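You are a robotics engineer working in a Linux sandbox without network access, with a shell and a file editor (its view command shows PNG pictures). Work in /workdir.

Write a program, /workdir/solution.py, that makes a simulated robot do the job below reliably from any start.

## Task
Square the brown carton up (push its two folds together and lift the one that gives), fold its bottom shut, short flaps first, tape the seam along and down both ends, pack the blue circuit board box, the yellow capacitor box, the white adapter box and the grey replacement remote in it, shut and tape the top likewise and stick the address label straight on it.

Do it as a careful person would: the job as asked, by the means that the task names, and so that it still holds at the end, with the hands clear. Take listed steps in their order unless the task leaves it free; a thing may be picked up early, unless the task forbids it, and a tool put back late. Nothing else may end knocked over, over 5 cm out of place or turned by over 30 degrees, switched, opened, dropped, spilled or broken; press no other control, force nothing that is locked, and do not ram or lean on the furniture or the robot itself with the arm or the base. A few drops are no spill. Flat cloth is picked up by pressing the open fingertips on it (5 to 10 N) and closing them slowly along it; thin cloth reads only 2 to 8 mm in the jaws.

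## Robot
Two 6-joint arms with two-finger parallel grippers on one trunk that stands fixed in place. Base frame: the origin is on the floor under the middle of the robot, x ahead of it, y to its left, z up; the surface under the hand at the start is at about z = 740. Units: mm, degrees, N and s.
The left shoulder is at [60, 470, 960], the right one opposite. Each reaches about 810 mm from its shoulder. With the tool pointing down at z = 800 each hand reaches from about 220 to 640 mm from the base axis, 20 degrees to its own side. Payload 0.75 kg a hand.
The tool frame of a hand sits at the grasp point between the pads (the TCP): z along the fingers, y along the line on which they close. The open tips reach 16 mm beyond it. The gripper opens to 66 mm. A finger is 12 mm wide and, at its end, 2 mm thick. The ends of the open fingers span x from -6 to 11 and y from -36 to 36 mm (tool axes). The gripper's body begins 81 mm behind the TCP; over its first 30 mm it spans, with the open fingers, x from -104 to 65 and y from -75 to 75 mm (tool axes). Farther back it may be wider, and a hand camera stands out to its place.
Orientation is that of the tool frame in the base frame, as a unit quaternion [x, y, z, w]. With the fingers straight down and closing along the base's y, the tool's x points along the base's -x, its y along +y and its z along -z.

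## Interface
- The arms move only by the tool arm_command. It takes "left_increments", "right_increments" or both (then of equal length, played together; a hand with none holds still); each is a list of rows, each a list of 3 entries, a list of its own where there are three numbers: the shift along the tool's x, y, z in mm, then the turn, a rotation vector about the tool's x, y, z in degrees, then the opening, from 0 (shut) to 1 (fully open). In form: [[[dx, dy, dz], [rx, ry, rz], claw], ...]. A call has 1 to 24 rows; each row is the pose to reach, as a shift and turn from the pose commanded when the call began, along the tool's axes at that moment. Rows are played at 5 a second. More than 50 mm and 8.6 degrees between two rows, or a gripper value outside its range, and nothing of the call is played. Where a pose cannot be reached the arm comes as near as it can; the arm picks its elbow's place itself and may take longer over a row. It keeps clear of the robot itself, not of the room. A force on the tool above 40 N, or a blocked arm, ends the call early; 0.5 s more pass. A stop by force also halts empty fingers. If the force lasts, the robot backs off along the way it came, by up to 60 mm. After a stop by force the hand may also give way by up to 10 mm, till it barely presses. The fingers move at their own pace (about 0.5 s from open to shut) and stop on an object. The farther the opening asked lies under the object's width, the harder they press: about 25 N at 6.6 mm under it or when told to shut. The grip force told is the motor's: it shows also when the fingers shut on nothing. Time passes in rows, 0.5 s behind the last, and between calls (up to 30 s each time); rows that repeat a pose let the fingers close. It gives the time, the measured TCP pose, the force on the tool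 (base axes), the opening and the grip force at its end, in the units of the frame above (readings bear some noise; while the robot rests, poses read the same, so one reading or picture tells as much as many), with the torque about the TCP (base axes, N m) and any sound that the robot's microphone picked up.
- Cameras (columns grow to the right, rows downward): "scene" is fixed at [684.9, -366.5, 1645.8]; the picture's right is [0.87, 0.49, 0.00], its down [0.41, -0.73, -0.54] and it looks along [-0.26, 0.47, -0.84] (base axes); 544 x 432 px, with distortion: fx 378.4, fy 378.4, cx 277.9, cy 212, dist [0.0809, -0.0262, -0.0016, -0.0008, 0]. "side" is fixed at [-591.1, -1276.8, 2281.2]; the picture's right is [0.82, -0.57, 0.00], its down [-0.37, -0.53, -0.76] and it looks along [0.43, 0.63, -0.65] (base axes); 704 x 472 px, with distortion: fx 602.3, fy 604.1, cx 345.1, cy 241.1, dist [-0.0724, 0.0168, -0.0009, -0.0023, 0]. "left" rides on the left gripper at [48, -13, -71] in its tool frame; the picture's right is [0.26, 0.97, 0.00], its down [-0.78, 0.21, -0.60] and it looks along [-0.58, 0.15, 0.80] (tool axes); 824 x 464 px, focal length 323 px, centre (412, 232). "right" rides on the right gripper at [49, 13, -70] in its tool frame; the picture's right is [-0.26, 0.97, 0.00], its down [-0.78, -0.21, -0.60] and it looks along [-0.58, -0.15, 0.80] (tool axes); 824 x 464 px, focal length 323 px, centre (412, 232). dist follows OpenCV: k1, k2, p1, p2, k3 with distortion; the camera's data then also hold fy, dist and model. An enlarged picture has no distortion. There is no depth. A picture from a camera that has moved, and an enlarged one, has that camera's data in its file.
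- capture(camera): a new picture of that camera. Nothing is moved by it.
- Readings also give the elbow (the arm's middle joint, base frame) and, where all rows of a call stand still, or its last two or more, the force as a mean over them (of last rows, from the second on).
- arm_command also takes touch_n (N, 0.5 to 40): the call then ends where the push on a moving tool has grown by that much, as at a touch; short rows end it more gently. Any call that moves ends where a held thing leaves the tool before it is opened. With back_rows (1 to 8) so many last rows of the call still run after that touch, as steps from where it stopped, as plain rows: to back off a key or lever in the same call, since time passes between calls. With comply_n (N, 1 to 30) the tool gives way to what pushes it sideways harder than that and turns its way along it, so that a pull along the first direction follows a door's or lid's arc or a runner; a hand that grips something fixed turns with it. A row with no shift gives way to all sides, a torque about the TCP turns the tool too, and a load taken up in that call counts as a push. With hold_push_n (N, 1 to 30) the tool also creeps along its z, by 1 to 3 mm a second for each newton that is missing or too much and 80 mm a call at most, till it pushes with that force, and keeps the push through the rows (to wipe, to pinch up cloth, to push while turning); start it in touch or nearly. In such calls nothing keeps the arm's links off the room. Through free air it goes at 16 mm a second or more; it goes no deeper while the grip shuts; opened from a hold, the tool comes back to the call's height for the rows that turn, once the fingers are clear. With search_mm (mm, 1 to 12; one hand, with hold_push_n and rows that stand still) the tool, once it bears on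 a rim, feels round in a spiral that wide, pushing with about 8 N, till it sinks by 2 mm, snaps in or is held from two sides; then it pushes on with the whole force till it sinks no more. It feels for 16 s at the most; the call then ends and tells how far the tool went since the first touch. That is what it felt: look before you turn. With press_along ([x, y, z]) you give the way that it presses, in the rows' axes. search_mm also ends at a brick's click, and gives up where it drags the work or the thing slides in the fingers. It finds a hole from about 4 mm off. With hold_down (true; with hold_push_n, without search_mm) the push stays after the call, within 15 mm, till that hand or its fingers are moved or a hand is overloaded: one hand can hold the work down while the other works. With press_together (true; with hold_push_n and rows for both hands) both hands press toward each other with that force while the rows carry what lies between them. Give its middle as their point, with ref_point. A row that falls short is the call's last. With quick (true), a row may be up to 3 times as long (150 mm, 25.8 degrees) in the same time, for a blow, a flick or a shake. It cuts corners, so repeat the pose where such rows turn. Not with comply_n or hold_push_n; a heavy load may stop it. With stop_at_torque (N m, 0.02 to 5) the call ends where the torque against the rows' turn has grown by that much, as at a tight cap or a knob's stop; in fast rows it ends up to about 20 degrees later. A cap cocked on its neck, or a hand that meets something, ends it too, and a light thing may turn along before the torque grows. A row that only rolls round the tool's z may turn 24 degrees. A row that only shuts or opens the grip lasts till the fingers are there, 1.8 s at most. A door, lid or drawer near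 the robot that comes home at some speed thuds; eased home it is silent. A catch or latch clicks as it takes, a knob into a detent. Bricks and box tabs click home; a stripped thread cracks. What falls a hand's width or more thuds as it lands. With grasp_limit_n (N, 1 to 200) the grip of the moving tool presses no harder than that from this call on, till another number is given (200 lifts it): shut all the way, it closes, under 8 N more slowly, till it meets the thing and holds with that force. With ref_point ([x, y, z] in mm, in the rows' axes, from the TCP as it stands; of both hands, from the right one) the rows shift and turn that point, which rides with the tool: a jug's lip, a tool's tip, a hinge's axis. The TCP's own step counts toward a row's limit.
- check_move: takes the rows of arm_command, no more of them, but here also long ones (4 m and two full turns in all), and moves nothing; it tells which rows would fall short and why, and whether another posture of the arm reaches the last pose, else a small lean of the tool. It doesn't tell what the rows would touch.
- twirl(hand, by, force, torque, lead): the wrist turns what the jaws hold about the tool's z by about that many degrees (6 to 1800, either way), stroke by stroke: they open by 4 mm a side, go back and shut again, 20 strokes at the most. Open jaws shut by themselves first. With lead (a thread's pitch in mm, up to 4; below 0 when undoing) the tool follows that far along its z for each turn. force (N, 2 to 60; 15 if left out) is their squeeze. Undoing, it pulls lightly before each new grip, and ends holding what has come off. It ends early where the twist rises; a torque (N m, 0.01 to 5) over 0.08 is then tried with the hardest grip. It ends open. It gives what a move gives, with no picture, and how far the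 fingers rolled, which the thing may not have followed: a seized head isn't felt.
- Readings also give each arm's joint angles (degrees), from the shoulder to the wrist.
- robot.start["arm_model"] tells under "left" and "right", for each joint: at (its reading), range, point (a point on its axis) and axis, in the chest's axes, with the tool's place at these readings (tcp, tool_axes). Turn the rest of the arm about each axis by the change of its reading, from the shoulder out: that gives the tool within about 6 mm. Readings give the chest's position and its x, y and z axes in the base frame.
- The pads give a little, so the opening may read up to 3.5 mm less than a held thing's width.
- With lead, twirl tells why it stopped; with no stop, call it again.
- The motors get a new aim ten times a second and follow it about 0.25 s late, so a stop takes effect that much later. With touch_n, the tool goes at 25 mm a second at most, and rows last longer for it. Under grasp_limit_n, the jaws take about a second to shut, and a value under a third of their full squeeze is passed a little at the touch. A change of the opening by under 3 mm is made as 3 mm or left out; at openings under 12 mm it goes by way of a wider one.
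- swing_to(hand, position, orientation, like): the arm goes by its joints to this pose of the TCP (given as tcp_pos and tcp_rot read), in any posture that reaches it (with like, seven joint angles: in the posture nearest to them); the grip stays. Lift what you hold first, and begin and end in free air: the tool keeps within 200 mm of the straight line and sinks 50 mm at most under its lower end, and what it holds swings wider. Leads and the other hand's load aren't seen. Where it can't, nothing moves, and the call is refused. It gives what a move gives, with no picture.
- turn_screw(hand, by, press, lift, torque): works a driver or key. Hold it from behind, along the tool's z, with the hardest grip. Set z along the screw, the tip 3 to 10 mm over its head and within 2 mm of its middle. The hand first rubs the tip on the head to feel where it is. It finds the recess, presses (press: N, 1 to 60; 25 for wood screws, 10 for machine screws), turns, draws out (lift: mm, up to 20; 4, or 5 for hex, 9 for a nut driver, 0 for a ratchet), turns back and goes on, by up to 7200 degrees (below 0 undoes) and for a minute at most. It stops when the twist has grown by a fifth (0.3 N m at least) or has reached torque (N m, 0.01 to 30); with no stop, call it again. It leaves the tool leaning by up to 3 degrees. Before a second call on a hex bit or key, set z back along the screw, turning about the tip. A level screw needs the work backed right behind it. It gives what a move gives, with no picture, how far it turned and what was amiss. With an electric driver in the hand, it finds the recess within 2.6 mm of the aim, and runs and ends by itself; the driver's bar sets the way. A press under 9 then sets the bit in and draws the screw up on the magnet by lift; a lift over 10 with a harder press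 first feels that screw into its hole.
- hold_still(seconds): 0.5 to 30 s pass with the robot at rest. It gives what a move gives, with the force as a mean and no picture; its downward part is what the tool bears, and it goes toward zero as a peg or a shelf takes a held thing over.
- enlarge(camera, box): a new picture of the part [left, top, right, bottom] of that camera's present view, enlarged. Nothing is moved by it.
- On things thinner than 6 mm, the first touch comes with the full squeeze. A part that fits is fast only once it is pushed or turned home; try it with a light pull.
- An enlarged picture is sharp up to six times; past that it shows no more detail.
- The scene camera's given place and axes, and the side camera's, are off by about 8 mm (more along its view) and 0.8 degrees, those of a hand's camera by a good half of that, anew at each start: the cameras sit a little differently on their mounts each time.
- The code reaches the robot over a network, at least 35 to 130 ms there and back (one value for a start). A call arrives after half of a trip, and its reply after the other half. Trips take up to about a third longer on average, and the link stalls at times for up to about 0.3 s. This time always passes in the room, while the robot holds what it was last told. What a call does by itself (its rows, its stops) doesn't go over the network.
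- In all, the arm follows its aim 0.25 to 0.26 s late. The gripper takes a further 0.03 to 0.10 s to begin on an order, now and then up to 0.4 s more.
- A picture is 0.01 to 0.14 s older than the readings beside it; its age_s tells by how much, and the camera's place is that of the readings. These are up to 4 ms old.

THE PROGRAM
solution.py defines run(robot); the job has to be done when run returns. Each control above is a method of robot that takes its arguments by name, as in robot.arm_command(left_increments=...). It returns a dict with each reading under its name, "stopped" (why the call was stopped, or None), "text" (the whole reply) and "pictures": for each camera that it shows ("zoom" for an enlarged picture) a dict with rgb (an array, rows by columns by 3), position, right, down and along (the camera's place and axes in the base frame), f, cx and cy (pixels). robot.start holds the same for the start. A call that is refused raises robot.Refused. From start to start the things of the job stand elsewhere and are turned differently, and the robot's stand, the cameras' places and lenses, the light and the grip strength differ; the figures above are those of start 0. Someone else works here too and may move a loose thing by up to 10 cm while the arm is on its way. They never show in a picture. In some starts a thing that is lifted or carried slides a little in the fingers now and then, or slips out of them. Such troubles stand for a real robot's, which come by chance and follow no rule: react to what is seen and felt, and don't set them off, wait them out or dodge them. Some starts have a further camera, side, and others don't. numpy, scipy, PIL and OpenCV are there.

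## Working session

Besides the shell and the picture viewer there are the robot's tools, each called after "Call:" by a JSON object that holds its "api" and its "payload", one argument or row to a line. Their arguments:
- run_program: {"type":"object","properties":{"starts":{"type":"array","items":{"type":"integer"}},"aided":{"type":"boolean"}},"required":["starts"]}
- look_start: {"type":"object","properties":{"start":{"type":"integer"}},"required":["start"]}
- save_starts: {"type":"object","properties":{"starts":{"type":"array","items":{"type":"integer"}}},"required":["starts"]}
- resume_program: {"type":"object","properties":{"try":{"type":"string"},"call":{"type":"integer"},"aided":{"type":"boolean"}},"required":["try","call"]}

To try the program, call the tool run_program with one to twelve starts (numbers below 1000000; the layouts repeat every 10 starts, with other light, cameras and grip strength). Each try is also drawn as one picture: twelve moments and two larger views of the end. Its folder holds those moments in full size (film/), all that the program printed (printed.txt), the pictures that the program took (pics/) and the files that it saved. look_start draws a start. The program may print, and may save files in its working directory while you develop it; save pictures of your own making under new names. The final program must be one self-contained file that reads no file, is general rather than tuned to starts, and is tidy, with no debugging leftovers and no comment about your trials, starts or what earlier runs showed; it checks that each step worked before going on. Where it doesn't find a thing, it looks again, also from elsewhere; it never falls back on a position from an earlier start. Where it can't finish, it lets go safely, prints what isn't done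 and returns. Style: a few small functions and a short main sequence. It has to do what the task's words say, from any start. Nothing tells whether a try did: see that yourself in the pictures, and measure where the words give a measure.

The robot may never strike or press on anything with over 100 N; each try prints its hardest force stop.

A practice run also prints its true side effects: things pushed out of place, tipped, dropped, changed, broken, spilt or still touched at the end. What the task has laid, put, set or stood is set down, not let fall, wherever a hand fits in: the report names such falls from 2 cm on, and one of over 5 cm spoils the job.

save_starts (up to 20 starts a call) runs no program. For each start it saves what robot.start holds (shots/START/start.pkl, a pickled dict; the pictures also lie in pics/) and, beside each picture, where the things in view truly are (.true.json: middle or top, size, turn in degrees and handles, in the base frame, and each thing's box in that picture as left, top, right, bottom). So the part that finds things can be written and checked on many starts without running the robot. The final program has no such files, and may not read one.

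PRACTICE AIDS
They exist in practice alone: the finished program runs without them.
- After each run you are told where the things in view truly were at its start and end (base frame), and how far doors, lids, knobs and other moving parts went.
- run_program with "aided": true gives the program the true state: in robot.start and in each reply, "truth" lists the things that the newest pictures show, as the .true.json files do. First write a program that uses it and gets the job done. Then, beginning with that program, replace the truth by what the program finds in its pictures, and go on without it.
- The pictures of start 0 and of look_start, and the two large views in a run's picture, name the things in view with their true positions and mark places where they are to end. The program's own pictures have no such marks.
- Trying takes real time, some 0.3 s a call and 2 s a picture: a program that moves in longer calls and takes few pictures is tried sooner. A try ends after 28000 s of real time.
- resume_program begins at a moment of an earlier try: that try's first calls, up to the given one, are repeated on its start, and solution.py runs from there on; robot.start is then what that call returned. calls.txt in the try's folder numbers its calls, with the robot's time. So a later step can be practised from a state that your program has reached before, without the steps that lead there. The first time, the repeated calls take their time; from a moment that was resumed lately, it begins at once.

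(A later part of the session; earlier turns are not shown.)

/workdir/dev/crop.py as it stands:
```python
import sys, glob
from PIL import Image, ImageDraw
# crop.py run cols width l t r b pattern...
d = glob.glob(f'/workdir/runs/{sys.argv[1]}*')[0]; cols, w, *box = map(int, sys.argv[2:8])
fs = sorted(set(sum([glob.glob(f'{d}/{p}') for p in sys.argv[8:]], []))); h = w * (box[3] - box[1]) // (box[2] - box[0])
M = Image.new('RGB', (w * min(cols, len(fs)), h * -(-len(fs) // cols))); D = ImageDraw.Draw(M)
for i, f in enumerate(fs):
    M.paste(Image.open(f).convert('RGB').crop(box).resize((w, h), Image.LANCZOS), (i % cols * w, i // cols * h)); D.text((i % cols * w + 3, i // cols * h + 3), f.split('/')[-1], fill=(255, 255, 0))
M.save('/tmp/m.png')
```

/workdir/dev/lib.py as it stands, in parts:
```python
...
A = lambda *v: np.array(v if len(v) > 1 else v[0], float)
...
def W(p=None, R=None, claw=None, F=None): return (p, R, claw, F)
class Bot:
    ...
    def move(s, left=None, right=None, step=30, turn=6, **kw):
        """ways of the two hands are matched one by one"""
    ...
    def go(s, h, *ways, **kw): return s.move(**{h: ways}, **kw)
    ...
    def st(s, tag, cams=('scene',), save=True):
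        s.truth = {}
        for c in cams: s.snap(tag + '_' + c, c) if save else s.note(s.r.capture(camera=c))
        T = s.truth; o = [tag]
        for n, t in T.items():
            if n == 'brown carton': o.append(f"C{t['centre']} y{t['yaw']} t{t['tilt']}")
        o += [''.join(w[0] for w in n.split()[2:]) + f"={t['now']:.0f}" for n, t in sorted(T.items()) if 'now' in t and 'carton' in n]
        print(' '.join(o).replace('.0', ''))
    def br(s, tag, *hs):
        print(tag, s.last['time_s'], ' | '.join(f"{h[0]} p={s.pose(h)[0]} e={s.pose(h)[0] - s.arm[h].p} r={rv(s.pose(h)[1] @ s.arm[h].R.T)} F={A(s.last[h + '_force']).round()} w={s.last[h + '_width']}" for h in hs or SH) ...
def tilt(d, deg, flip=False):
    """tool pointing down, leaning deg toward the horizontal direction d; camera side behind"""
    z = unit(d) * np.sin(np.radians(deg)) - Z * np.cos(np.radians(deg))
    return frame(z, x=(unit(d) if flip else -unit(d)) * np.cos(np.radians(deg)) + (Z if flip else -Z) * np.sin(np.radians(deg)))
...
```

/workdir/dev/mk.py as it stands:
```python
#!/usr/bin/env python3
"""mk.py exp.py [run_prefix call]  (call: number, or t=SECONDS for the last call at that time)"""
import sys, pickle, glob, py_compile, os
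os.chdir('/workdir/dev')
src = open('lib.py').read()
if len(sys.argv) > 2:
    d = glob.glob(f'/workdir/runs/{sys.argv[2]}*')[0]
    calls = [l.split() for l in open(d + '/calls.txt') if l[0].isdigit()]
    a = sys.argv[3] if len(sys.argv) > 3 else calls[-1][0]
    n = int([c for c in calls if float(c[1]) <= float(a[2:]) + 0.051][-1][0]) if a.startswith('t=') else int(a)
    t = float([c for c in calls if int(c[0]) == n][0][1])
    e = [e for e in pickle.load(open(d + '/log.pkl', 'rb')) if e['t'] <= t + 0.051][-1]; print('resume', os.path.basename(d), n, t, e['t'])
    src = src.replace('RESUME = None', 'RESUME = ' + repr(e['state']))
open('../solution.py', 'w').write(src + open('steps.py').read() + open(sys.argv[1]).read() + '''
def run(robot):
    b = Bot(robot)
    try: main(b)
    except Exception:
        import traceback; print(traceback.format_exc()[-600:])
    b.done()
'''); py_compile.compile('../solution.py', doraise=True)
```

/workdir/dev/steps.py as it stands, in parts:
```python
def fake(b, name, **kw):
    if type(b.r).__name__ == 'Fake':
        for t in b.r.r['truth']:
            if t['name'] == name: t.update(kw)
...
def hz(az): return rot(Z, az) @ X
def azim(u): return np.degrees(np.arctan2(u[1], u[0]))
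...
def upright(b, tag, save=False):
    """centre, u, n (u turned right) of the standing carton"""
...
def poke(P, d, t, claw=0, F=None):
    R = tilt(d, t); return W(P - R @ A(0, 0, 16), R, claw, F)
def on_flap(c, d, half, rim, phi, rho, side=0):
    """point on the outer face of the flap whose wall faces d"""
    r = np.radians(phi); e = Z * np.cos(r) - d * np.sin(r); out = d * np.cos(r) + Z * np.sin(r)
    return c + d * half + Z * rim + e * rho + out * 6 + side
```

Call:
{"api": "resume_program", "payload": {
  "try": "027_start3",
  "call": 80,
  "aided": true
}}

```text
start 3: the program ran to its end; ended at 180 s after 49 calls; force stops 0; side effects: so gun is still touched; picture: runs/030_start3/film.png
truly, at the start (base frame, mm): brown carton middle [421.0, 206.0, 742.0], turned -83.0 degrees; blue circuit board box middle [353.0, 543.0, 753.0], turned 30.0 degrees; brown carton inside top [376.0, 201.0, 818.0], turned -83.0 degrees; yellow capacitor box middle [340.0, 414.0, 755.0], turned -103.0 degrees; white adapter box middle [496.0, 416.0, 757.0], turned -49.0 degrees; grey replacement remote middle [451.0, -303.0, 749.0], turned -15.0 degrees; address label middle [614.0, 496.0, 815.0], turned -73.0 degrees; brown carton back bottom flap middle [350.0, 47.0, 751.0], turned to 0.0 degrees (shut 90.0, open 0.0); brown carton back wall middle [438.0, 58.0, 751.0], turned to 178.0 degrees (shut 90.0, open 0.0); brown carton right wall middle [442.0, 23.0, 744.0], turned to 2.0 degrees (shut 90.0, open 0.0); brown carton front bottom flap middle [332.0, 196.0, 742.0], turned to 0.0 degrees (shut 90.0, open 0.0); brown carton left bottom flap middle [332.0, 231.0, 748.0], turned to 0.0 degrees (shut 90.0, open 0.0); red tape gun middle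 [466.0, -152.0, 769.0], turned 0.0 degrees; brown carton back top flap middle [526.0, 68.0, 751.0], turned to 0.0 degrees (shut 90.0, open 0.0); brown carton left wall middle [417.0, 241.0, 748.0], turned to 2.0 degrees (shut 90.0, open 0.0); brown carton front top flap middle [509.0, 217.0, 742.0], turned to 0.0 degrees (shut 90.0, open 0.0)
truly, at the end (base frame, mm): brown carton middle [388.0, -117.0, 866.0], turned -26.0 degrees; blue circuit board box middle [353.0, 543.0, 753.0], turned 30.0 degrees; brown carton inside top [421.0, -48.0, 911.0], turned -26.0 degrees; yellow capacitor box middle [340.0, 414.0, 755.0], turned -103.0 degrees; white adapter box middle [496.0, 416.0, 757.0], turned -49.0 degrees; grey replacement remote middle [451.0, -303.0, 749.0], turned -15.0 degrees; address label middle [614.0, 496.0, 815.0], turned -73.0 degrees; brown carton right bottom flap middle [499.0, -85.0, 942.0], turned to 41.7 degrees (shut 90.0, open 0.0); brown carton left bottom flap middle [353.0, -15.0, 926.0], turned to 71.2 degrees (shut 90.0, open 0.0); brown carton back bottom flap middle [454.0, 22.0, 955.0], turned to -0.5 degrees (shut 90.0, open 0.0); brown carton front bottom flap middle [388.0, -116.0, 955.0], turned to 1.5 degrees (shut 90.0, open 0.0); brown carton right wall middle [522.0, -96.0, 866.0], turned to 90.1 degrees (shut 90.0, open 0.0); brown carton back wall middle [454.0, 22.0, 866.0], turned to 89.9 degrees (shut 90.0, open 0.0); brown carton right top flap middle [522.0, -96.0, 782.0], turned to 0.0 degrees (shut 90.0, open 0.0); brown carton back top flap middle [454.0, 21.0, 778.0], turned to 1.4 degrees (shut 90.0, open 0.0); brown carton front top flap middle [388.0, -118.0, 778.0], turned to -0.9 degrees (shut 90.0, open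 0.0)
truly, parts that move: brown carton back bottom flap turns from 90 (shut) to 0 (open) degrees: 0 at the start, -1.9 to 1.1 on the way, -0.5 at the end; brown carton back wall turns from 90 (shut) to 0 (open) degrees: 178 at the start, 45 to 178 on the way, 89.9 at the end; brown carton right wall turns from 90 (shut) to 0 (open) degrees: 2 at the start, 2 to 135 on the way, 90.1 at the end; brown carton front bottom flap turns from 90 (shut) to 0 (open) degrees: 0 at the start, 0 to 14.1 on the way, 1.5 at the end; brown carton left bottom flap turns from 90 (shut) to 0 (open) degrees: 0 at the start, 0 to 136.4 on the way, 71.2 at the end; brown carton back top flap turns from 90 (shut) to 0 (open) degrees: 0 at the start, 0 to 9.1 on the way, 1.4 at the end; brown carton left wall turns from 90 (shut) to 0 (open) degrees: 2 at the start, 2 to 135 on the way, 90.1 at the end; brown carton front top flap turns from 90 (shut) to 0 (open) degrees: 0 at the start, -1 to 1.2 on the way, -0.9 at the end
x C[453, 56, 742] y-87 t0 bbf=0 btf=0 bw=46 fbf=0 ftf=1 lw=134 rbf=0 rtf=0 rw=134
ly C[457, 67, 742] y-86 t0 bbf=0 btf=0 bw=87 lbf=-0 ltf=-0 lw=93 rbf=0 rw=93
pinch 153.4 l p=[355.6 119.6 898.1] e=[ 0.7 -2.2  5.1] r=[ 0.3 -1.1 -0.2] F=[-2.  4.  9.] w=2.7
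pinch C[457, 67, 742] y-86 t0 bbf=1 btf=0 bw=88 fbf=0 lbf=-0 ltf=-0 lw=92 rbf=0 rw=92
hang C[387, -117, 874] y-28 t90 bbf=-2 btf=0 bw=91 fbf=0 lbf=-0 ltf=-0 lw=89 rbf=0 rw=89
set C[389, -118, 869] y-28 t90 bbf=-2 btf=0 bw=91 fbf=0 lbf=-0 ltf=-0 lw=89 rbf=0 rw=89
stood C[388, -117, 866] y-28 t90 bbf=-1 bw=91 fbf=0 ftf=1 lbf=-0 ltf=-0 lw=89 rbf=0 rw=89
up C[388, -117, 866] y-28 t90 bbf=-1 bw=91 fbf=0 ftf=1 lbf=-0 ltf=-0 lw=89 rbf=0 rw=89
[424.5 -50.    0. ] 151.71659082126655
p45 168.5 l p=[356.3   6.9 976.8] e=[-4.3 -0.2  2.8] r=[-0.1  0.5 -0.1] F=[-8. 11. -1.] w=0.0 | r p=[504.7 -83.3 978.5] e=[ 5.7 -6.1  5.3] r=[ 0.2 -0.8 -0.7] F=[16.  6.  3.] w=0.0
p45 C[388, -119, 866] y-29 t90 bbf=-1 btf=0 bw=92 fbf=0 lbf=32 ltf=-0 lw=88 rbf=26 rtf=0 rw=88
p90 171.2 l p=[380.1  -3.7 946.1] e=[ 1.6 -1.2  9.2] r=[-1.  -0.7  0. ] F=[ 2. -4.  8.] w=0.0 | r p=[484.4 -68.7 945.5] e=[ 3.3 -1.2  9.4] r=[ 0.7 -1.2 -0.6] F=[ 0. -2.  8.] w=0.0
p90 C[390, -118, 866] y-29 t90 bbf=-1 btf=2 bw=91 fbf=5 ftf=-0 lbf=74 lw=89 rbf=66 rtf=0 rw=89
p120 173.8 l p=[378.8   1.  927.2] e=[ 8.1 -0.7 16.1] r=[-1.  -2.1 -1. ] F=[  9. -11.  12.] w=0.0 | r p=[486.  -65.1 935.3] e=[-2.9  6.6 24.9] r=[ 2.  -0.7 -0.1] F=[-5. -2. 16.] w=0.0
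p120 C[392, -115, 866] y-29 t90 bbf=-1 btf=4 bw=91 fbf=12 lbf=96 lw=89 rbf=76 rtf=0 rw=89
p148 176.4 l p=[361.    7.2 910.9] e=[ 5.5 -2.6 15. ] r=[-1.3 -1.3  0.2] F=[  8. -10.   4.] w=0.0 | r p=[493.4 -58.9 934.5] e=[-10.6  21.   39.4] r=[ 3.6 -0.  -1.2] F=[-19.  -1.  21.] w=0.0
p148 C[397, -112, 866] y-28 t90 bbf=-0 btf=9 bw=91 fbf=14 lbf=136 lw=89 rbf=75 rtf=0 rw=89
rel C[388, -117, 866] y-26 t90 bbf=-0 btf=1 bw=90 fbf=2 ftf=-1 lbf=71 lw=90 rbf=42 rtf=0 rw=90
```

```bash
cd /workdir/dev; python3 crop.py 030 4 330 120 90 400 370 '*_scene.png'
```

```text
(no output)
```

View /tmp/m.png

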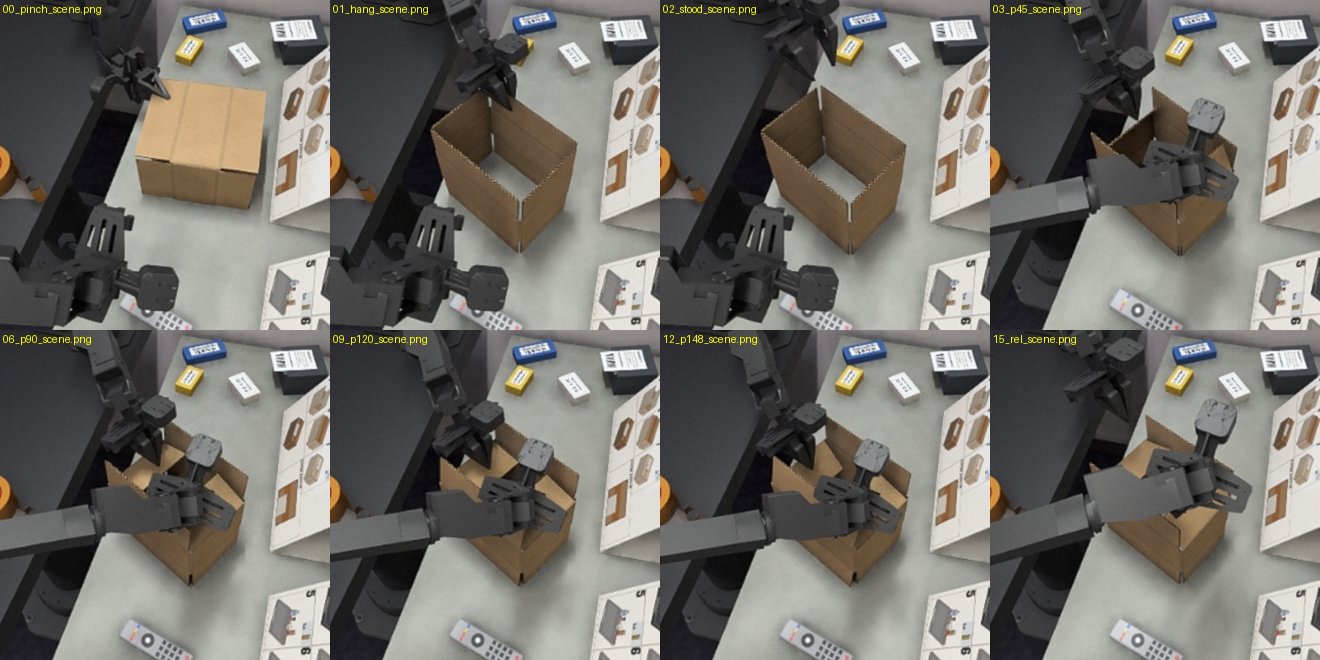

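```bash
cd /workdir/dev
cat > e9.py <<'E'
def main(b):
    fake(b, 'brown carton left wall', centre=A(421, -48, 866) + 110 * hz(154)); fake(b, 'brown carton right wall', centre=A(421, -48, 866) - 110 * hz(154))
    c, u, n = upright(b, 'up'); print(c, azim(u))
    def both(phi, rho=55, out=0, up=0, F=None):
        return ([poke(on_flap(c, u, 110, 917, phi, rho, n * 10) + u * out + Z * up, -u, 25, 0, F)], [poke(on_flap(c, -u, 110, 917, phi, rho, n * 35) - u * out + Z * up, hz(azim(u) - 60), np.interp(phi, (40, 90), (30, 20)), 0, F)])
    b.move(*both(45, 55, 0, 20))
    L, R = zip(*[both(p, np.interp(p, (90, 135), (55, 48)), F=-Z * 6) for p in np.linspace(45, 132, 8)]); b.move([w[0] for w in L], [w[0] for w in R]); b.br('p'); b.st('p', ('scene', 'left', 'right'))
    b.r.hold_still(seconds=30); b.st('h', ('scene', 'left', 'right'), False)
    b.move(*both(90, 48, 0, 10)); b.move(*both(90, 45, 10, 110)); c, u, n = upright(b, 'rel')
    def longs(phi, rho=55, out=0, up=0, F=None):
        return ([poke(on_flap(c, n, 75, 921, phi, rho, u * 35) + n * out + Z * up, hz(-65), 35, 0, F)], [poke(on_flap(c, -n, 75, 921, phi, rho, -u * 10) - n * out + Z * up, n, 40, 0, F)])
    b.move(*longs(0, 55, 25, 80)); b.move(*longs(0, 55, 25))
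    for lo, hi in ((0, 30), (35, 60), (65, 90)):
        L, R = zip(*[longs(p, F=-Z * 10 * np.sin(np.radians(p))) for p in np.linspace(lo, hi, 6)]); b.move([w[0] for w in L], [w[0] for w in R]); b.br(f'l{hi}'); b.st(f'l{hi}', ('scene', 'left', 'right'))
    b.r.hold_still(seconds=30); b.r.hold_still(seconds=30)
    b.move(*longs(60, 55, 0, 10)); b.move(*longs(30, 55, 50, 60)); upright(b, 'rel', True)
E
./mk.py e9.py 030 && ./dry.py 3
```

```text
resume 030_start3 129 180.1 179.6
  !! call 1 right to [ 504.1  -56.3 1004.7] reach 590 j5min 77 margin 26 q [ 35.  44.  38.  25.  82. -59.]
  !! call 2 right to [501.7 -53.5 903.8] reach 585 j5min 75 margin 21 q [ 38.  49.  45.  17.  75. -59.]
  !! call 3 right to [492.4 -47.9 981.5] reach 589 j5min 77 margin 23 q [ 39.  45.  38.  16.  82. -56.]
  File "<string>", line 309, in run
  File "<string>", line 298, in main
  File "<string>", line 92, in move
  File "<string>", line 61, in order
Exception: UNREACHABLE right [498.3 -52.  998. ] z=[-0.   0.3 -0.9] []
dry done 3 calls 4.8 s
```

```bash
cd /workdir/dev; python3 - <<'E'
s=open('e9.py').read()
s=s.replace("b.move(*both(90, 45, 10, 110))","b.move([W(b.L.p + A(-30, 50, 90))], [W(b.R.p + A(-20, -20, 70), tilt(hz(80), 30)), W(b.R.p + A(-60, -100, 130), tilt(hz(80), 30))])")
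s=s.replace("n * 35) - u * out + Z * up, hz(azim(u) - 60)","n * 30) - u * out + Z * up, hz(azim(u) - 75)")
open('e9.py','w').write(s)
E
./mk.py e9.py 030 && ./dry.py 3
```

```text
resume 030_start3 129 180.1 179.6

dry done 11 calls 18.0 s
```

Call:
{"api": "resume_program", "payload": {
  "try": "030_start3",
  "call": 129,
  "aided": true
}}

```text
start 3: the program ran to its end; ended at 293 s after 38 calls; force stops 3, the hardest at 41 N; side effects: so gun is still touched; picture: runs/031_start3/film.png
truly, at the start (base frame, mm): brown carton middle [421.0, 206.0, 742.0], turned -83.0 degrees; blue circuit board box middle [353.0, 543.0, 753.0], turned 30.0 degrees; brown carton inside top [376.0, 201.0, 818.0], turned -83.0 degrees; yellow capacitor box middle [340.0, 414.0, 755.0], turned -103.0 degrees; white adapter box middle [496.0, 416.0, 757.0], turned -49.0 degrees; grey replacement remote middle [451.0, -303.0, 749.0], turned -15.0 degrees; address label middle [614.0, 496.0, 815.0], turned -73.0 degrees; brown carton back bottom flap middle [350.0, 47.0, 751.0], turned to 0.0 degrees (shut 90.0, open 0.0); brown carton back wall middle [438.0, 58.0, 751.0], turned to 178.0 degrees (shut 90.0, open 0.0); brown carton right wall middle [442.0, 23.0, 744.0], turned to 2.0 degrees (shut 90.0, open 0.0); brown carton front bottom flap middle [332.0, 196.0, 742.0], turned to 0.0 degrees (shut 90.0, open 0.0); brown carton left bottom flap middle [332.0, 231.0, 748.0], turned to 0.0 degrees (shut 90.0, open 0.0); red tape gun middle [466.0, -152.0, 769.0], turned 0.0 degrees; brown carton back top flap middle [526.0, 68.0, 751.0], turned to 0.0 degrees (shut 90.0, open 0.0); brown carton left wall middle [417.0, 241.0, 748.0], turned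 to 2.0 degrees (shut 90.0, open 0.0); brown carton front top flap middle [509.0, 217.0, 742.0], turned to 0.0 degrees (shut 90.0, open 0.0)
truly, at the end (base frame, mm): brown carton middle [467.0, -118.0, 866.0], turned 1.0 degrees; blue circuit board box middle [353.0, 543.0, 753.0], turned 30.0 degrees; brown carton inside top [467.0, -41.0, 911.0], turned 1.0 degrees; yellow capacitor box middle [340.0, 414.0, 755.0], turned -103.0 degrees; white adapter box middle [496.0, 416.0, 757.0], turned -49.0 degrees; grey replacement remote middle [451.0, -303.0, 749.0], turned -15.0 degrees; address label middle [614.0, 496.0, 815.0], turned -73.0 degrees; brown carton back bottom flap middle [468.0, 35.0, 955.0], turned to 1.4 degrees (shut 90.0, open 0.0); brown carton front bottom flap middle [467.0, -117.0, 955.0], turned to 1.4 degrees (shut 90.0, open 0.0); brown carton left bottom flap middle [392.0, -42.0, 926.0], turned to 71.0 degrees (shut 90.0, open 0.0); brown carton back wall middle [468.0, 36.0, 866.0], turned to 90.8 degrees (shut 90.0, open 0.0); brown carton right bottom flap middle [542.0, -40.0, 921.0], turned to 77.8 degrees (shut 90.0, open 0.0); brown carton left wall middle [356.0, -42.0, 866.0], turned to 89.2 degrees (shut 90.0, open 0.0); brown carton right wall middle [579.0, -40.0, 866.0], turned to 89.2 degrees (shut 90.0, open 0.0); brown carton back top flap middle [468.0, 35.0, 778.0], turned to 1.0 degrees (shut 90.0, open 0.0); brown carton front top flap middle [467.0, -118.0, 778.0], turned to -0.4 degrees (shut 90.0, open 0.0)
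truly, parts that move: brown carton back bottom flap turns from 90 (shut) to 0 (open) degrees: 0 at the start, -1.9 to 9.7 on the way, 1.4 at the end; brown carton back wall turns from 90 (shut) to 0 (open) degrees: 178 at the start, 45 to 178 on the way, 90.8 at the end; brown carton right wall turns from 90 (shut) to 0 (open) degrees: 2 at the start, 2 to 135 on the way, 89.2 at the end; brown carton front bottom flap turns from 90 (shut) to 0 (open) degrees: 0 at the start, 0 to 11.5 on the way, 1.4 at the end; brown carton left bottom flap turns from 90 (shut) to 0 (open) degrees: 0 at the start, 0 to 135.2 on the way, 71 at the end; brown carton back top flap turns from 90 (shut) to 0 (open) degrees: 0 at the start, 0 to 8.6 on the way, 1 at the end; brown carton left wall turns from 90 (shut) to 0 (open) degrees: 2 at the start, 2 to 135 on the way, 89.2 at the end; brown carton front top flap turns from 90 (shut) to 0 (open) degrees: 0 at the start, -1.6 to 1.2 on the way, -0.4 at the end
up C[389, -118, 866] y-25 t90 bbf=-1 btf=1 bw=90 fbf=2 ftf=-1 lbf=71 ltf=-0 lw=90 rbf=41 rtf=0 rw=90
[421.  -48.5   0. ] 154.8125377227718
p 183.3 l p=[364.2  -7.  924.7] e=[ 8.4 -0.2 21.2] r=[-0.7 -2.2 -1.9] F=[  9. -12.  16.] w=0.0 | r p=[489.1 -52.  900.6] e=[-7.   4.5 -3.5] r=[-0.1  0.6  0.6] F=[-3.  1.  4.] w=0.0
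p C[389, -115, 868] y-24 t90 bbf=-1 btf=2 bw=90 fbf=2 ftf=-0 lbf=101 ltf=-0 lw=90 rbf=121 rtf=0 rw=90
h C[388, -115, 869] y-24 t90 bbf=-1 bw=90 fbf=1 lbf=101 ltf=-0 lw=90 rbf=129 rtf=0 rw=90
rel C[387, -117, 866] y-25 t90 bbf=-1 btf=1 bw=92 fbf=1 ftf=0 lbf=71 ltf=-0 lw=88 rbf=78 rw=88
l30 223.3 l p=[422.7  39.4 985.1] e=[14.7 16.6  0.4] r=[ 1.  -0.6  1.9] F=[-4. 21.  6.] w=0.0 | r p=[ 406.8 -121.4  974.5] e=[  2.7 -12.   -9.4] r=[-1.7  0.6 -0.7] F=[-11. -20.   1.] w=0.0
l30 C[422, -122, 866] y-15 t90 bbf=9 btf=1 bw=90 fbf=8 ftf=0 lbf=71 lw=90 rbf=78 rtf=0 rw=90
STOP 225.6 stopped in row 5 (left hand): the force on the tool passed its limit at 40 N (the readings are from after the stop); the commanded pose is now the mea
l60 225.6 l p=[431.4  41.2 984.4] e=[0. 0. 0.] r=[0. 0. 0.] F=[ 4. -2.  4.] w=0.0 | r p=[ 420.5 -121.2  961.8] e=[0. 0. 0.] r=[0. 0. 0.] F=[ 2. -0.  1.] w=0.0
l60 C[443, -120, 866] y-10 t90 bbf=9 btf=3 bw=91 fbf=7 ftf=-2 lbf=72 rbf=78 rtf=0 rw=89
STOP 227.7 stopped in row 4 (left hand): the force on the tool passed its limit at 41 N (the readings are from after the stop); the commanded pose is now the mea
l90 227.7 l p=[435.3  41.  983.2] e=[0. 0. 0.] r=[0. 0. 0.] F=[2. 0. 1.] w=0.0 | r p=[ 427.5 -121.1  959.6] e=[0. 0. 0.] r=[0. 0. 0.] F=[ 1. -2. -1.] w=0.0
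l90 C[457, -119, 866] y-5 t90 bbf=9 btf=2 bw=91 fbf=6 ftf=-1 lbf=72 rbf=78 rtf=0 rw=89
STOP 290.8 stopped in row 2 (left hand): the force on the tool passed its limit at 40 N (the readings are from after the stop); the commanded pose is now the mea
rel C[467, -118, 866] y1 t90 bbf=1 btf=1 bw=91 fbf=1 ftf=-0 lbf=71 lw=89 rbf=78 rtf=0 rw=89
```

```bash
cd /workdir/dev; python3 crop.py 031 5 264 150 110 380 360 '*_scene.png'
```

```text
(no output)
```

View /tmp/m.png

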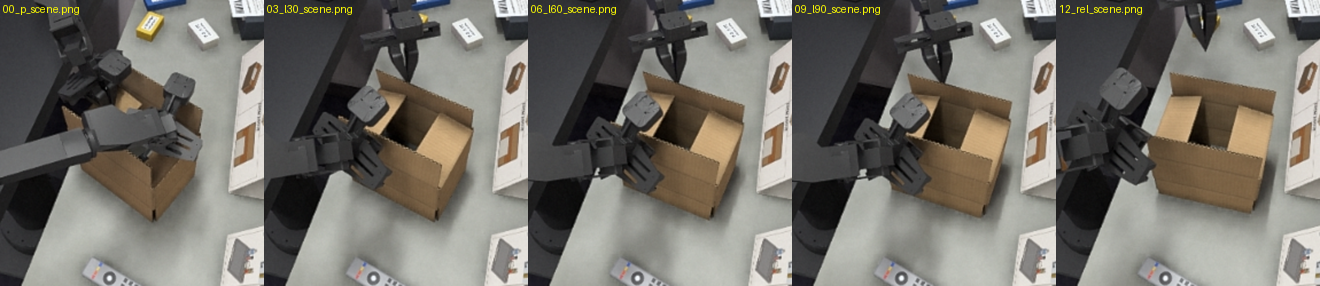

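```bash
cd /workdir/dev
cat g2.py; cat g4.py | head -40
```

```text
def gun(b, tag, save=True):
    b.truth = {}
    b.note(b.r.capture(camera='left')); b.note(b.r.capture(camera='scene'))
    t = b.truth['red tape gun']; p, R = b.pose('right')
    print(tag, t['centre'], t['yaw'], t['tilt'], t['foot_top_z'], 'tool c', R.T @ (A(t['centre']) - p), 'F', A(b.last['right_force']), 'w', b.last['right_width'], [v for n, v in b.truth.items() if 'tape' in n and 'gun' not in n])
T = 42; Rg = rot(Y, -T) @ DOWN; pg = A(-185, 31, -4)
def at(O, G, F=None): return W(O + G @ pg, G @ Rg, None, F)
def GG(az, be): return rot(Z, az - 90) @ np.column_stack([-Z, X, -Y]) @ rot(Z, be)
def main(b):
    b.st('s', ('scene', 'right'), False); t = b.truth['red tape gun']
    G = rot(Z, t['yaw']); O = A(t['centre']) - G @ A(-141.5, 50.5, 0)
    p, R = at(O, G)[:2]
    b.swing('right', p - R[:, 2] * 100, R); b.go('right', W(p - R[:, 2] * 50, claw=0.8))
    b.go('right', W(p), step=15); b.go('right', W(claw=0)); b.R.load = Z * 5
    b.go('right', W(p + Z * 80), step=8)
    G = GG(90, 0) @ rot(Y, -15); b.go('right', at(A(420, -140, 820), G), step=15, turn=4); gun(b, 'up0')
    b.go('right', at(A(450, -120, 830), GG(120, 25)), step=15, turn=4); gun(b, 'up')
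    RL = tilt(-Y, 30); b.swing('left', A(420, 260, 860), RL); b.go('left', W(A(420, 230, 765), RL, 1, -Z * 10))
    b.go('left', W(A(420, 100, 765), RL, 1, -Z * 10 - Y * 5), step=15); b.st('drag', save=False)
    b.zoom('n', A(450, -120, 850), 60, 'left')
    d = -GG(120, 0)[:, 1]
    for be, f in ((20, 10), (45, 10), (10, 20)):
        G = GG(120, be); s = A(470, -60, 765) - Y * 30 * (be < 15)
        b.go('right', at(s + Z * 40, G), step=15); gun(b, 'pre')
        G = rot(d, np.clip(b.truth['red tape gun']['tilt'] - 90.5, -8, 8)) @ G
        b.go('right', at(s + Z * 20, G), step=15); gun(b, 'lev')
        b.go('right', at(s, G, -Z * f), step=5); b.go('right', W(), W(), W(), W(), W()); gun(b, 'down'); b.zoom('d', s, 60, 'left')
        b.go('right', at(s + d * 70, G, -Z * f), step=4); gun(b, 'mid')
        b.go('right', at(s + d * 80 + Z * 25, G), step=4); b.zoom('u', s + d * 50, 60, 'left')
def gun(b, tag, save=True):
    b.truth = {}
    b.snap(tag, 'left'); b.note(b.r.capture(camera='scene'))
    t = b.truth['red tape gun']; p, R = b.pose('right')
    print(tag, t['centre'], t['yaw'], t['tilt'], t['foot_top_z'], 'tool c', R.T @ (A(t['centre']) - p), 'h', R.T @ (A(t['handles'][0]) - p), 'F', A(b.last['right_force']), 'w', b.last['right_width'], 'C', b.truth.get('brown carton', {}).get('centre'), [v for n, v in b.truth.items() if 'tape' in n and 'gun' not in n])
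T = 40; Rg = rot(Y, -T) @ DOWN; pg = A(-185, 31, -4)
def at(O, G, F=None): return W(O + G @ pg, G @ Rg, None, F)
def main(b):
    G1 = np.column_stack([-Z, X, -Y])
    b.go('right', at(A(430, 0, 810), G1), step=15)
    b.zoom('n0', A(430, 0, 820), 60, 'left')
    b.go('right', at(A(430, 0, 810), rot(Y, -60) @ G1), step=15); b.zoom('n1', A(430, 0, 820), 60, 'left')
    b.go('right', at(A(430, 0, 830), rot(Z, -50) @ rot(Y, -30) @ G1), step=15); b.zoom('n2', A(430, 0, 830), 60, 'left')
    for be, f in ((30, 15), (60, 15)):
        G = rot(Y, -be) @ G1
        b.go('right', at(A(490, 0, 800), G), step=15)
        b.go('right', at(A(490, 0, 765), G, -Z * f), step=5); b.go('right', W(), W(), W(), W(), W()); gun(b, 'down'); b.zoom('d', A(490, 0, 765), 60, 'left')
        b.go('right', at(A(430, 0, 765), G, -Z * f), step=4); gun(b, 'mid')
        b.go('right', at(A(420, 0, 790), G), step=4); b.zoom('u', A(440, 0, 765), 60, 'left')
```

```bash
cd /workdir/dev; cat >> steps.py <<'E'
def wait(b, s):
    for _ in range(int(s // 30)): b.r.hold_still(seconds=30)
def short_flaps(b, rim=917, to=135, hold=90):
    c, u, n = upright(b, 'up'); az = azim(u)
    def both(phi, out=0, up=0, F=None):
        rho = np.interp(phi, (30, 80), (55, 47)); t = np.interp(phi, (40, 90), (30, 22))
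        return ([poke(on_flap(c, u, 110, rim, phi, rho, -n * 25 * np.clip(phi / 60, 0, 1)) + u * out + Z * up, hz(az + 125), t, 0, F)],
                [poke(on_flap(c, -u, 110, rim, phi, rho, n * 25 * np.clip(phi / 60, 0, 1)) - u * out + Z * up, hz(az - 70), t + 3, 0, F)])
    b.move(*both(40, 0, 25))
    L, R = zip(*[both(p, F=-Z * 8) for p in np.linspace(45, to + 5, 9)]); b.move([w[0] for w in L], [w[0] for w in R]); b.br('p'); b.st('p', ('scene', 'left', 'right'))
    wait(b, hold); b.st('h', ('scene', 'left', 'right'), False)
    b.move(*both(100, 0, 10)); b.move([W(b.L.p + A(0, 20, 80)), W(b.L.p + A(0, 90, 120))], [W(b.R.p + A(-20, -20, 70), tilt(hz(80), 30)), W(b.R.p + A(-60, -100, 130), tilt(hz(80), 30))])
def long_flaps(b, rim=921, hold=60):
    c, u, n = upright(b, 'rel'); az = azim(u)
    def longs(phi, rho=55, out=0, up=0, F=None):
        return ([poke(on_flap(c, n, 75, rim, phi, rho, u * 25) + n * out + Z * up, hz(-75), 38, 0, F)], [poke(on_flap(c, -n, 75, rim, phi, rho, u * 25) - n * out + Z * up, n, 45, 0, F)])
    b.move(*longs(0, 55, 25, 80)); b.move(*longs(0, 55, 25))
    for lo, hi in ((0, 40), (45, 90)):
        L, R = zip(*[longs(p, np.interp(p, (40, 80), (55, 45)), F=-Z * 12 * np.sin(np.radians(p))) for p in np.linspace(lo, hi, 8)]); b.move([w[0] for w in L], [w[0] for w in R]); b.br(f'l{hi}'); b.st(f'l{hi}', ('scene', 'left', 'right'))
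    wait(b, hold); b.move(*longs(60, 50, 0, 10)); b.move(*longs(30, 55, 50, 60))
def straddle(b, rim=925, at=75):
    c, u, n = upright(b, 'rel', True); P = c + u * at + Z * rim
    b.go('left', poke(P + Z * 70, -u, 40, 0.7)); b.go('left', poke(P + Z * 35, -u, 40, 0.7), poke(P + Z * 3, -u, 40, 0.7, -Z * 20), step=6); b.br('straddle', 'left'); b.st('straddle', ('scene', 'left'))
E
cat > e9.py <<'E'
def main(b):
    fake(b, 'brown carton left wall', centre=A(421, -48, 866) + 110 * hz(154)); fake(b, 'brown carton right wall', centre=A(421, -48, 866) - 110 * hz(154))
    short_flaps(b); long_flaps(b); straddle(b)
E
./mk.py e9.py 030 && ./dry.py 3
```

```text
resume 030_start3 129 180.1 179.6

dry done 12 calls 19.4 s
```

Call:
{"api": "resume_program", "payload": {
  "try": "030_start3",
  "call": 129,
  "aided": true
}}

```text
start 3: the program ran to its end; ended at 359 s after 40 calls; force stops 1, the hardest at 40 N; side effects: so carton left bottom is still touched; so gun is still touched; so carton front bottom is still touched; picture: runs/032_start3/film.png
truly, at the start (base frame, mm): brown carton middle [421.0, 206.0, 742.0], turned -83.0 degrees; blue circuit board box middle [353.0, 543.0, 753.0], turned 30.0 degrees; brown carton inside top [376.0, 201.0, 818.0], turned -83.0 degrees; yellow capacitor box middle [340.0, 414.0, 755.0], turned -103.0 degrees; white adapter box middle [496.0, 416.0, 757.0], turned -49.0 degrees; grey replacement remote middle [451.0, -303.0, 749.0], turned -15.0 degrees; address label middle [614.0, 496.0, 815.0], turned -73.0 degrees; brown carton back bottom flap middle [350.0, 47.0, 751.0], turned to 0.0 degrees (shut 90.0, open 0.0); brown carton back wall middle [438.0, 58.0, 751.0], turned to 178.0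 degrees (shut 90.0, open 0.0); brown carton right wall middle [442.0, 23.0, 744.0], turned to 2.0 degrees (shut 90.0, open 0.0); brown carton front bottom flap middle [332.0, 196.0, 742.0], turned to 0.0 degrees (shut 90.0, open 0.0); brown carton left bottom flap middle [332.0, 231.0, 748.0], turned to 0.0 degrees (shut 90.0, open 0.0); red tape gun middle [466.0, -152.0, 769.0], turned 0.0 degrees; brown carton back top flap middle [526.0, 68.0, 751.0], turned to 0.0 degrees (shut 90.0, open 0.0); brown carton left wall middle [417.0, 241.0, 748.0], turned to 2.0 degrees (shut 90.0, open 0.0); brown carton front top flap middle [509.0, 217.0, 742.0], turned to 0.0 degrees (shut 90.0, open 0.0)
truly, at the end (base frame, mm): brown carton middle [385.0, -108.0, 874.0], turned -17.0 degrees; blue circuit board box middle [353.0, 543.0, 753.0], turned 30.0 degrees; brown carton inside top [404.0, -33.0, 918.0], turned -17.0 degrees; yellow capacitor box middle [340.0, 414.0, 755.0], turned -103.0 degrees; white adapter box middle [496.0, 416.0, 757.0], turned -49.0 degrees; grey replacement remote middle [451.0, -303.0, 749.0], turned -15.0 degrees; address label middle [614.0, 496.0, 815.0], turned -73.0 degrees; brown carton left bottom flap middle [334.0, -14.0, 900.0], turned to 112.7 degrees (shut 90.0, open 0.0); brown carton left wall middle [303.0, -3.0, 866.0], turned to 87.7 degrees (shut 90.0, open 0.0); brown carton front bottom flap middle [381.0, -99.0, 962.0], turned to 10.8 degrees (shut 90.0, open 0.0); brown carton back bottom flap middle [428.0, 39.0, 963.0], turned to 1.2 degrees (shut 90.0, open 0.0); brown carton back wall middle [435.0, 38.0, 874.0], turned to 92.3 degrees (shut 90.0, open 0.0); brown carton left top flap middle [309.0, -5.0, 781.0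], turned to -0.0 degrees (shut 90.0, open 0.0); brown carton right bottom flap middle [480.0, -54.0, 943.0], turned to 64.4 degrees (shut 90.0, open 0.0); brown carton front top flap middle [392.0, -110.0, 786.0], turned to -0.1 degrees (shut 90.0, open 0.0); brown carton back top flap middle [441.0, 35.0, 786.0], turned to 1.5 degrees (shut 90.0, open 0.0)
truly, parts that move: brown carton back bottom flap turns from 90 (shut) to 0 (open) degrees: 0 at the start, -0.7 to 10.6 on the way, 1.2 at the end; brown carton back wall turns from 90 (shut) to 0 (open) degrees: 178 at the start, 88.5 to 178 on the way, 92.3 at the end; brown carton right wall turns from 90 (shut) to 0 (open) degrees: 2 at the start, 2 to 91.5 on the way, 87.9 at the end; brown carton front bottom flap turns from 90 (shut) to 0 (open) degrees: 0 at the start, 0 to 25.7 on the way, 10.8 at the end; brown carton left bottom flap turns from 90 (shut) to 0 (open) degrees: 0 at the start, 0 to 142.6 on the way, 112.7 at the end; brown carton back top flap turns from 90 (shut) to 0 (open) degrees: 0 at the start, 0 to 7.4 on the way, 1.5 at the end; brown carton left wall turns from 90 (shut) to 0 (open) degrees: 2 at the start, 2 to 91.5 on the way, 87.7 at the end; brown carton front top flap turns from 90 (shut) to 0 (open) degrees: 0 at the start, -6.6 to 0.9 on the way, -0.1 at the end
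up C[389, -118, 866] y-25 t90 bbf=-1 bw=90 fbf=2 lbf=71 ltf=-0 lw=90 rbf=41 rtf=0 rw=90
p 184.8 l p=[343.1 -28.9 890.6] e=[ 1.8  4.3 -9.1] r=[ 1.   0.3 -0.1] F=[  9. -10.   3.] w=0.0 | r p=[493.  -57.2 923.8] e=[-6.1  7.4 24.4] r=[ 1.6 -0.5 -0.6] F=[-14.  -6.  20.] w=0.0
p C[389, -109, 866] y-25 t90 bbf=-1 bw=92 fbf=18 ftf=-7 lbf=142 ltf=-0 lw=88 rbf=90 rw=88
h C[388, -115, 866] y-24 t90 bbf=-1 bw=92 fbf=26 lbf=139 ltf=-0 lw=88 rbf=97 rtf=0 rw=88
rel C[381, -116, 866] y-23 t90 bbf=-1 btf=0 bw=92 fbf=12 lbf=86 ltf=-0 lw=88 rbf=67 rw=88
l40 285.7 l p=[437.   45.  982.5] e=[31.  31.5  2.9] r=[ 1.2 -1.2  4. ] F=[ 2. 30. 12.] w=0.0 | r p=[ 367.5 -104.1  961.3] e=[ -1.5 -16.5 -17. ] r=[-2.6  1.6 -0.2] F=[-18. -31.   3.] w=0.0
l40 C[397, -111, 866] y-26 t90 bbf=7 btf=7 bw=90 fbf=7 ftf=-2 lbf=86 lw=90 rbf=67 rw=90
STOP 288.3 stopped in row 7 (left hand): the force on the tool passed its limit at 40 N (the readings are from after the stop); the commanded pose is now the mea
l90 288.3 l p=[454.4  46.  981.2] e=[0. 0. 0.] r=[0. 0. 0.] F=[ 1. -1.  2.] w=0.0 | r p=[364.7 -92.3 925.2] e=[0. 0. 0.] r=[0. 0. 0.] F=[-0.  0. -2.] w=0.0
l90 C[405, -103, 866] y-32 t90 bbf=10 bw=89 fbf=3 ftf=-1 lbf=86 ltf=-0 lw=91 rbf=67 rw=91
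rel C[394, -111, 866] y-17 t90 bbf=1 btf=2 bw=92 fbf=11 ftf=-0 lbf=86 lw=88 rbf=65 rw=88
straddle 359.1 l p=[331.   -5.5 924.4] e=[ -6.4   8.2 -15.9] r=[2.4 1.3 0.5] F=[ 2. -3.  5.] w=46.5
straddle C[385, -108, 874] y-17 t90 bbf=1 btf=2 bw=92 fbf=11 ftf=-0 lbf=113 ltf=-0 lw=88 rbf=64
```

```bash
cd /workdir/dev; python3 crop.py 032 5 264 150 110 380 360 '*_scene.png'
```

```text
(no output)
```

View /tmp/m.png

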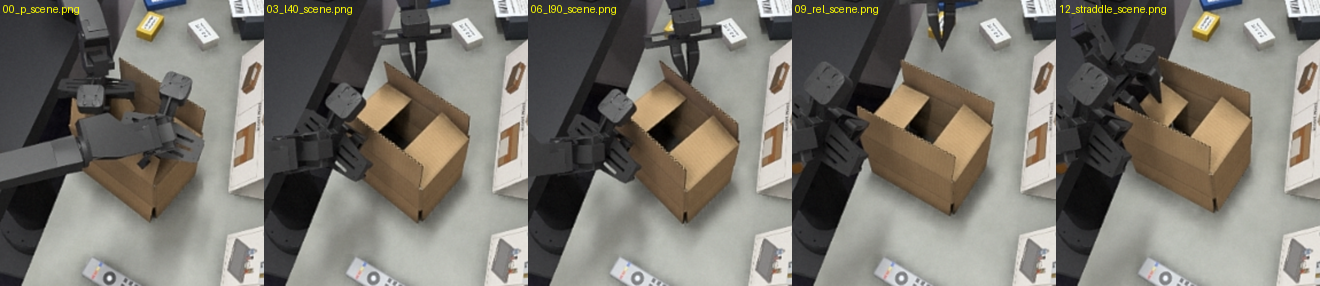

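```bash
cd /workdir/dev
python3 - <<'E'
s=open('steps.py').read()
s=s.replace("n * 25 * np.clip(phi / 60, 0, 1)) - u * out + Z * up, hz(az - 70), t + 3, 0, F)","n * 32) - u * out + Z * up, hz(az - 75), np.interp(phi, (40, 80), (30, 19)), 0, F)")
open('steps.py','w').write(s)
E
./mk.py e9.py 030 && ./dry.py 3
```

```text
resume 030_start3 129 180.1 179.6
  !! call 2 right to [502.7 -58.9 895.6] reach 576 j5min 67 margin 24 q [ 39.  46.  52.  13.  68. -43.]
dry done 12 calls 19.4 s
```

Call:
{"api": "resume_program", "payload": {
  "try": "030_start3",
  "call": 129,
  "aided": true
}}

```text
start 3: the program ran to its end; ended at 360 s after 40 calls; force stops 0; side effects: so carton back bottom is still touched; so carton front bottom is still touched; so gun is still touched; picture: runs/033_start3/film.png
truly, at the start (base frame, mm): brown carton middle [421.0, 206.0, 742.0], turned -83.0 degrees; blue circuit board box middle [353.0, 543.0, 753.0], turned 30.0 degrees; brown carton inside top [376.0, 201.0, 818.0], turned -83.0 degrees; yellow capacitor box middle [340.0, 414.0, 755.0], turned -103.0 degrees; white adapter box middle [496.0, 416.0, 757.0], turned -49.0 degrees; grey replacement remote middle [451.0, -303.0, 749.0], turned -15.0 degrees; address label middle [614.0, 496.0, 815.0], turned -73.0 degrees; brown carton back bottom flap middle [350.0, 47.0, 751.0], turned to 0.0 degrees (shut 90.0, open 0.0); brown carton back wall middle [438.0, 58.0, 751.0], turned to 178.0 degrees (shut 90.0, open 0.0); brown carton right wall middle [442.0, 23.0, 744.0], turned to 2.0 degrees (shut 90.0, open 0.0); brown carton front bottom flap middle [332.0, 196.0, 742.0], turned to 0.0 degrees (shut 90.0, open 0.0); brown carton left bottom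 flap middle [332.0, 231.0, 748.0], turned to 0.0 degrees (shut 90.0, open 0.0); red tape gun middle [466.0, -152.0, 769.0], turned 0.0 degrees; brown carton back top flap middle [526.0, 68.0, 751.0], turned to 0.0 degrees (shut 90.0, open 0.0); brown carton left wall middle [417.0, 241.0, 748.0], turned to 2.0 degrees (shut 90.0, open 0.0); brown carton front top flap middle [509.0, 217.0, 742.0], turned to 0.0 degrees (shut 90.0, open 0.0)
truly, at the end (base frame, mm): brown carton middle [383.0, -121.0, 866.0], turned -25.0 degrees; blue circuit board box middle [353.0, 543.0, 753.0], turned 30.0 degrees; brown carton inside top [415.0, -52.0, 911.0], turned -25.0 degrees; yellow capacitor box middle [340.0, 414.0, 755.0], turned -103.0 degrees; white adapter box middle [496.0, 416.0, 757.0], turned -49.0 degrees; grey replacement remote middle [451.0, -303.0, 749.0], turned -15.0 degrees; address label middle [614.0, 496.0, 815.0], turned -73.0 degrees; brown carton left bottom flap middle [349.0, -23.0, 913.0], turned to 90.1 degrees (shut 90.0, open 0.0); brown carton left wall middle [315.0, -6.0, 866.0], turned to 88.3 degrees (shut 90.0, open 0.0); brown carton front bottom flap middle [399.0, -87.0, 918.0], turned to 88.5 degrees (shut 90.0, open 0.0); brown carton back bottom flap middle [435.0, -18.0, 917.0], turned to 90.3 degrees (shut 90.0, open 0.0); brown carton back wall middle [450.0, 17.0, 866.0], turned to 91.7 degrees (shut 90.0, open 0.0); brown carton left top flap middle [315.0, -6.0, 781.0], turned to -0.0 degrees (shut 90.0, open 0.0); brown carton right bottom flap middle [484.0, -82.0, 913.0], turned to 90.0 degrees (shut 90.0, open 0.0); brown carton front top flap middle [383.0, -121.0, 778.0], turned to 0.7 degrees (shut 90.0, open 0.0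); brown carton back top flap middle [450.0, 16.0, 778.0], turned to 1.2 degrees (shut 90.0, open 0.0)
truly, parts that move: brown carton back bottom flap turns from 90 (shut) to 0 (open) degrees: 0 at the start, -0.7 to 90.3 on the way, 90.3 at the end; brown carton back wall turns from 90 (shut) to 0 (open) degrees: 178 at the start, 89.8 to 178 on the way, 91.7 at the end; brown carton right wall turns from 90 (shut) to 0 (open) degrees: 2 at the start, 2 to 90.2 on the way, 88.4 at the end; brown carton front bottom flap turns from 90 (shut) to 0 (open) degrees: 0 at the start, 0 to 90.3 on the way, 88.5 at the end; brown carton left bottom flap turns from 90 (shut) to 0 (open) degrees: 0 at the start, 0 to 142.8 on the way, 90.1 at the end; brown carton back top flap turns from 90 (shut) to 0 (open) degrees: 0 at the start, -3.5 to 1.2 on the way, 1.2 at the end; brown carton left wall turns from 90 (shut) to 0 (open) degrees: 2 at the start, 2 to 90.2 on the way, 88.3 at the end; brown carton front top flap turns from 90 (shut) to 0 (open) degrees: 0 at the start, -0.1 to 5.2 on the way, 0.7 at the end
up C[389, -118, 866] y-25 t90 bbf=-1 bw=90 fbf=2 lbf=71 ltf=-0 lw=90 rbf=41 rtf=0 rw=90
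p 184.8 l p=[343.2 -29.9 891.7] e=[ 1.9  3.3 -8. ] r=[ 1.1  0.4 -0.1] F=[  9. -10.   3.] w=0.0 | r p=[495.9 -56.3 891. ] e=[-5.8  0.4 -9. ] r=[-0.8  1.   0.5] F=[-11.  -7.   1.] w=0.0
p C[388, -117, 866] y-24 t90 bbf=-1 bw=91 fbf=2 lbf=143 ltf=-0 lw=89 rbf=132 rtf=0 rw=89
h C[384, -115, 866] y-25 t90 bbf=-1 bw=93 fbf=1 lbf=137 ltf=-0 lw=87 rbf=138 rtf=0 rw=87
rel C[385, -117, 866] y-25 t90 bbf=-1 btf=1 bw=93 fbf=1 lbf=89 ltf=-0 lw=87 rbf=88 rw=87
l40 285.8 l p=[424.5  23.7 972.1] e=[ 9.8 12.  -7.5] r=[1.2 0.  1.1] F=[-2. 14.  4.] w=0.0 | r p=[371.5 -94.2 968.6] e=[-3.2 -6.1 -9.7] r=[-1.1  0.6 -0. ] F=[ -8. -11.   2.] w=0.0
l40 C[384, -121, 866] y-25 t90 bbf=22 btf=0 bw=93 fbf=32 ftf=1 lbf=89 lw=87 rbf=88 rw=87
l90 288.8 l p=[409.1  -0.5 937.6] e=[ 0.5  0.7 -2. ] r=[0.1 0.1 0.1] F=[ 5. -6. 12.] w=0.0 | r p=[377.2 -76.5 933.5] e=[-3.6 -1.3 -4.8] r=[-0.6  0.4  0.4] F=[ 5.  5. 10.] w=0.0
l90 C[381, -125, 866] y-25 t90 bbf=89 btf=-3 bw=92 fbf=84 ftf=5 lbf=90 lw=88 rbf=90 rw=88
rel C[382, -123, 866] y-25 t90 bbf=53 btf=0 bw=92 fbf=53 ftf=2 lbf=88 lw=88 rbf=88 rw=88
straddle 359.4 l p=[336.7 -15.7 936.7] e=[-1.7  2.4 -3.6] r=[ 0.7  0.1 -0.2] F=[ 1. -7. 25.] w=45.9
straddle C[383, -121, 866] y-25 t90 bbf=90 btf=1 bw=92 fbf=88 ftf=1 lbf=90 ltf=-0 lw=88 rbf=90
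```

```bash
cd /workdir/dev; python3 crop.py 033 5 264 150 110 380 360 '*_scene.png'
```

```text
(no output)
```

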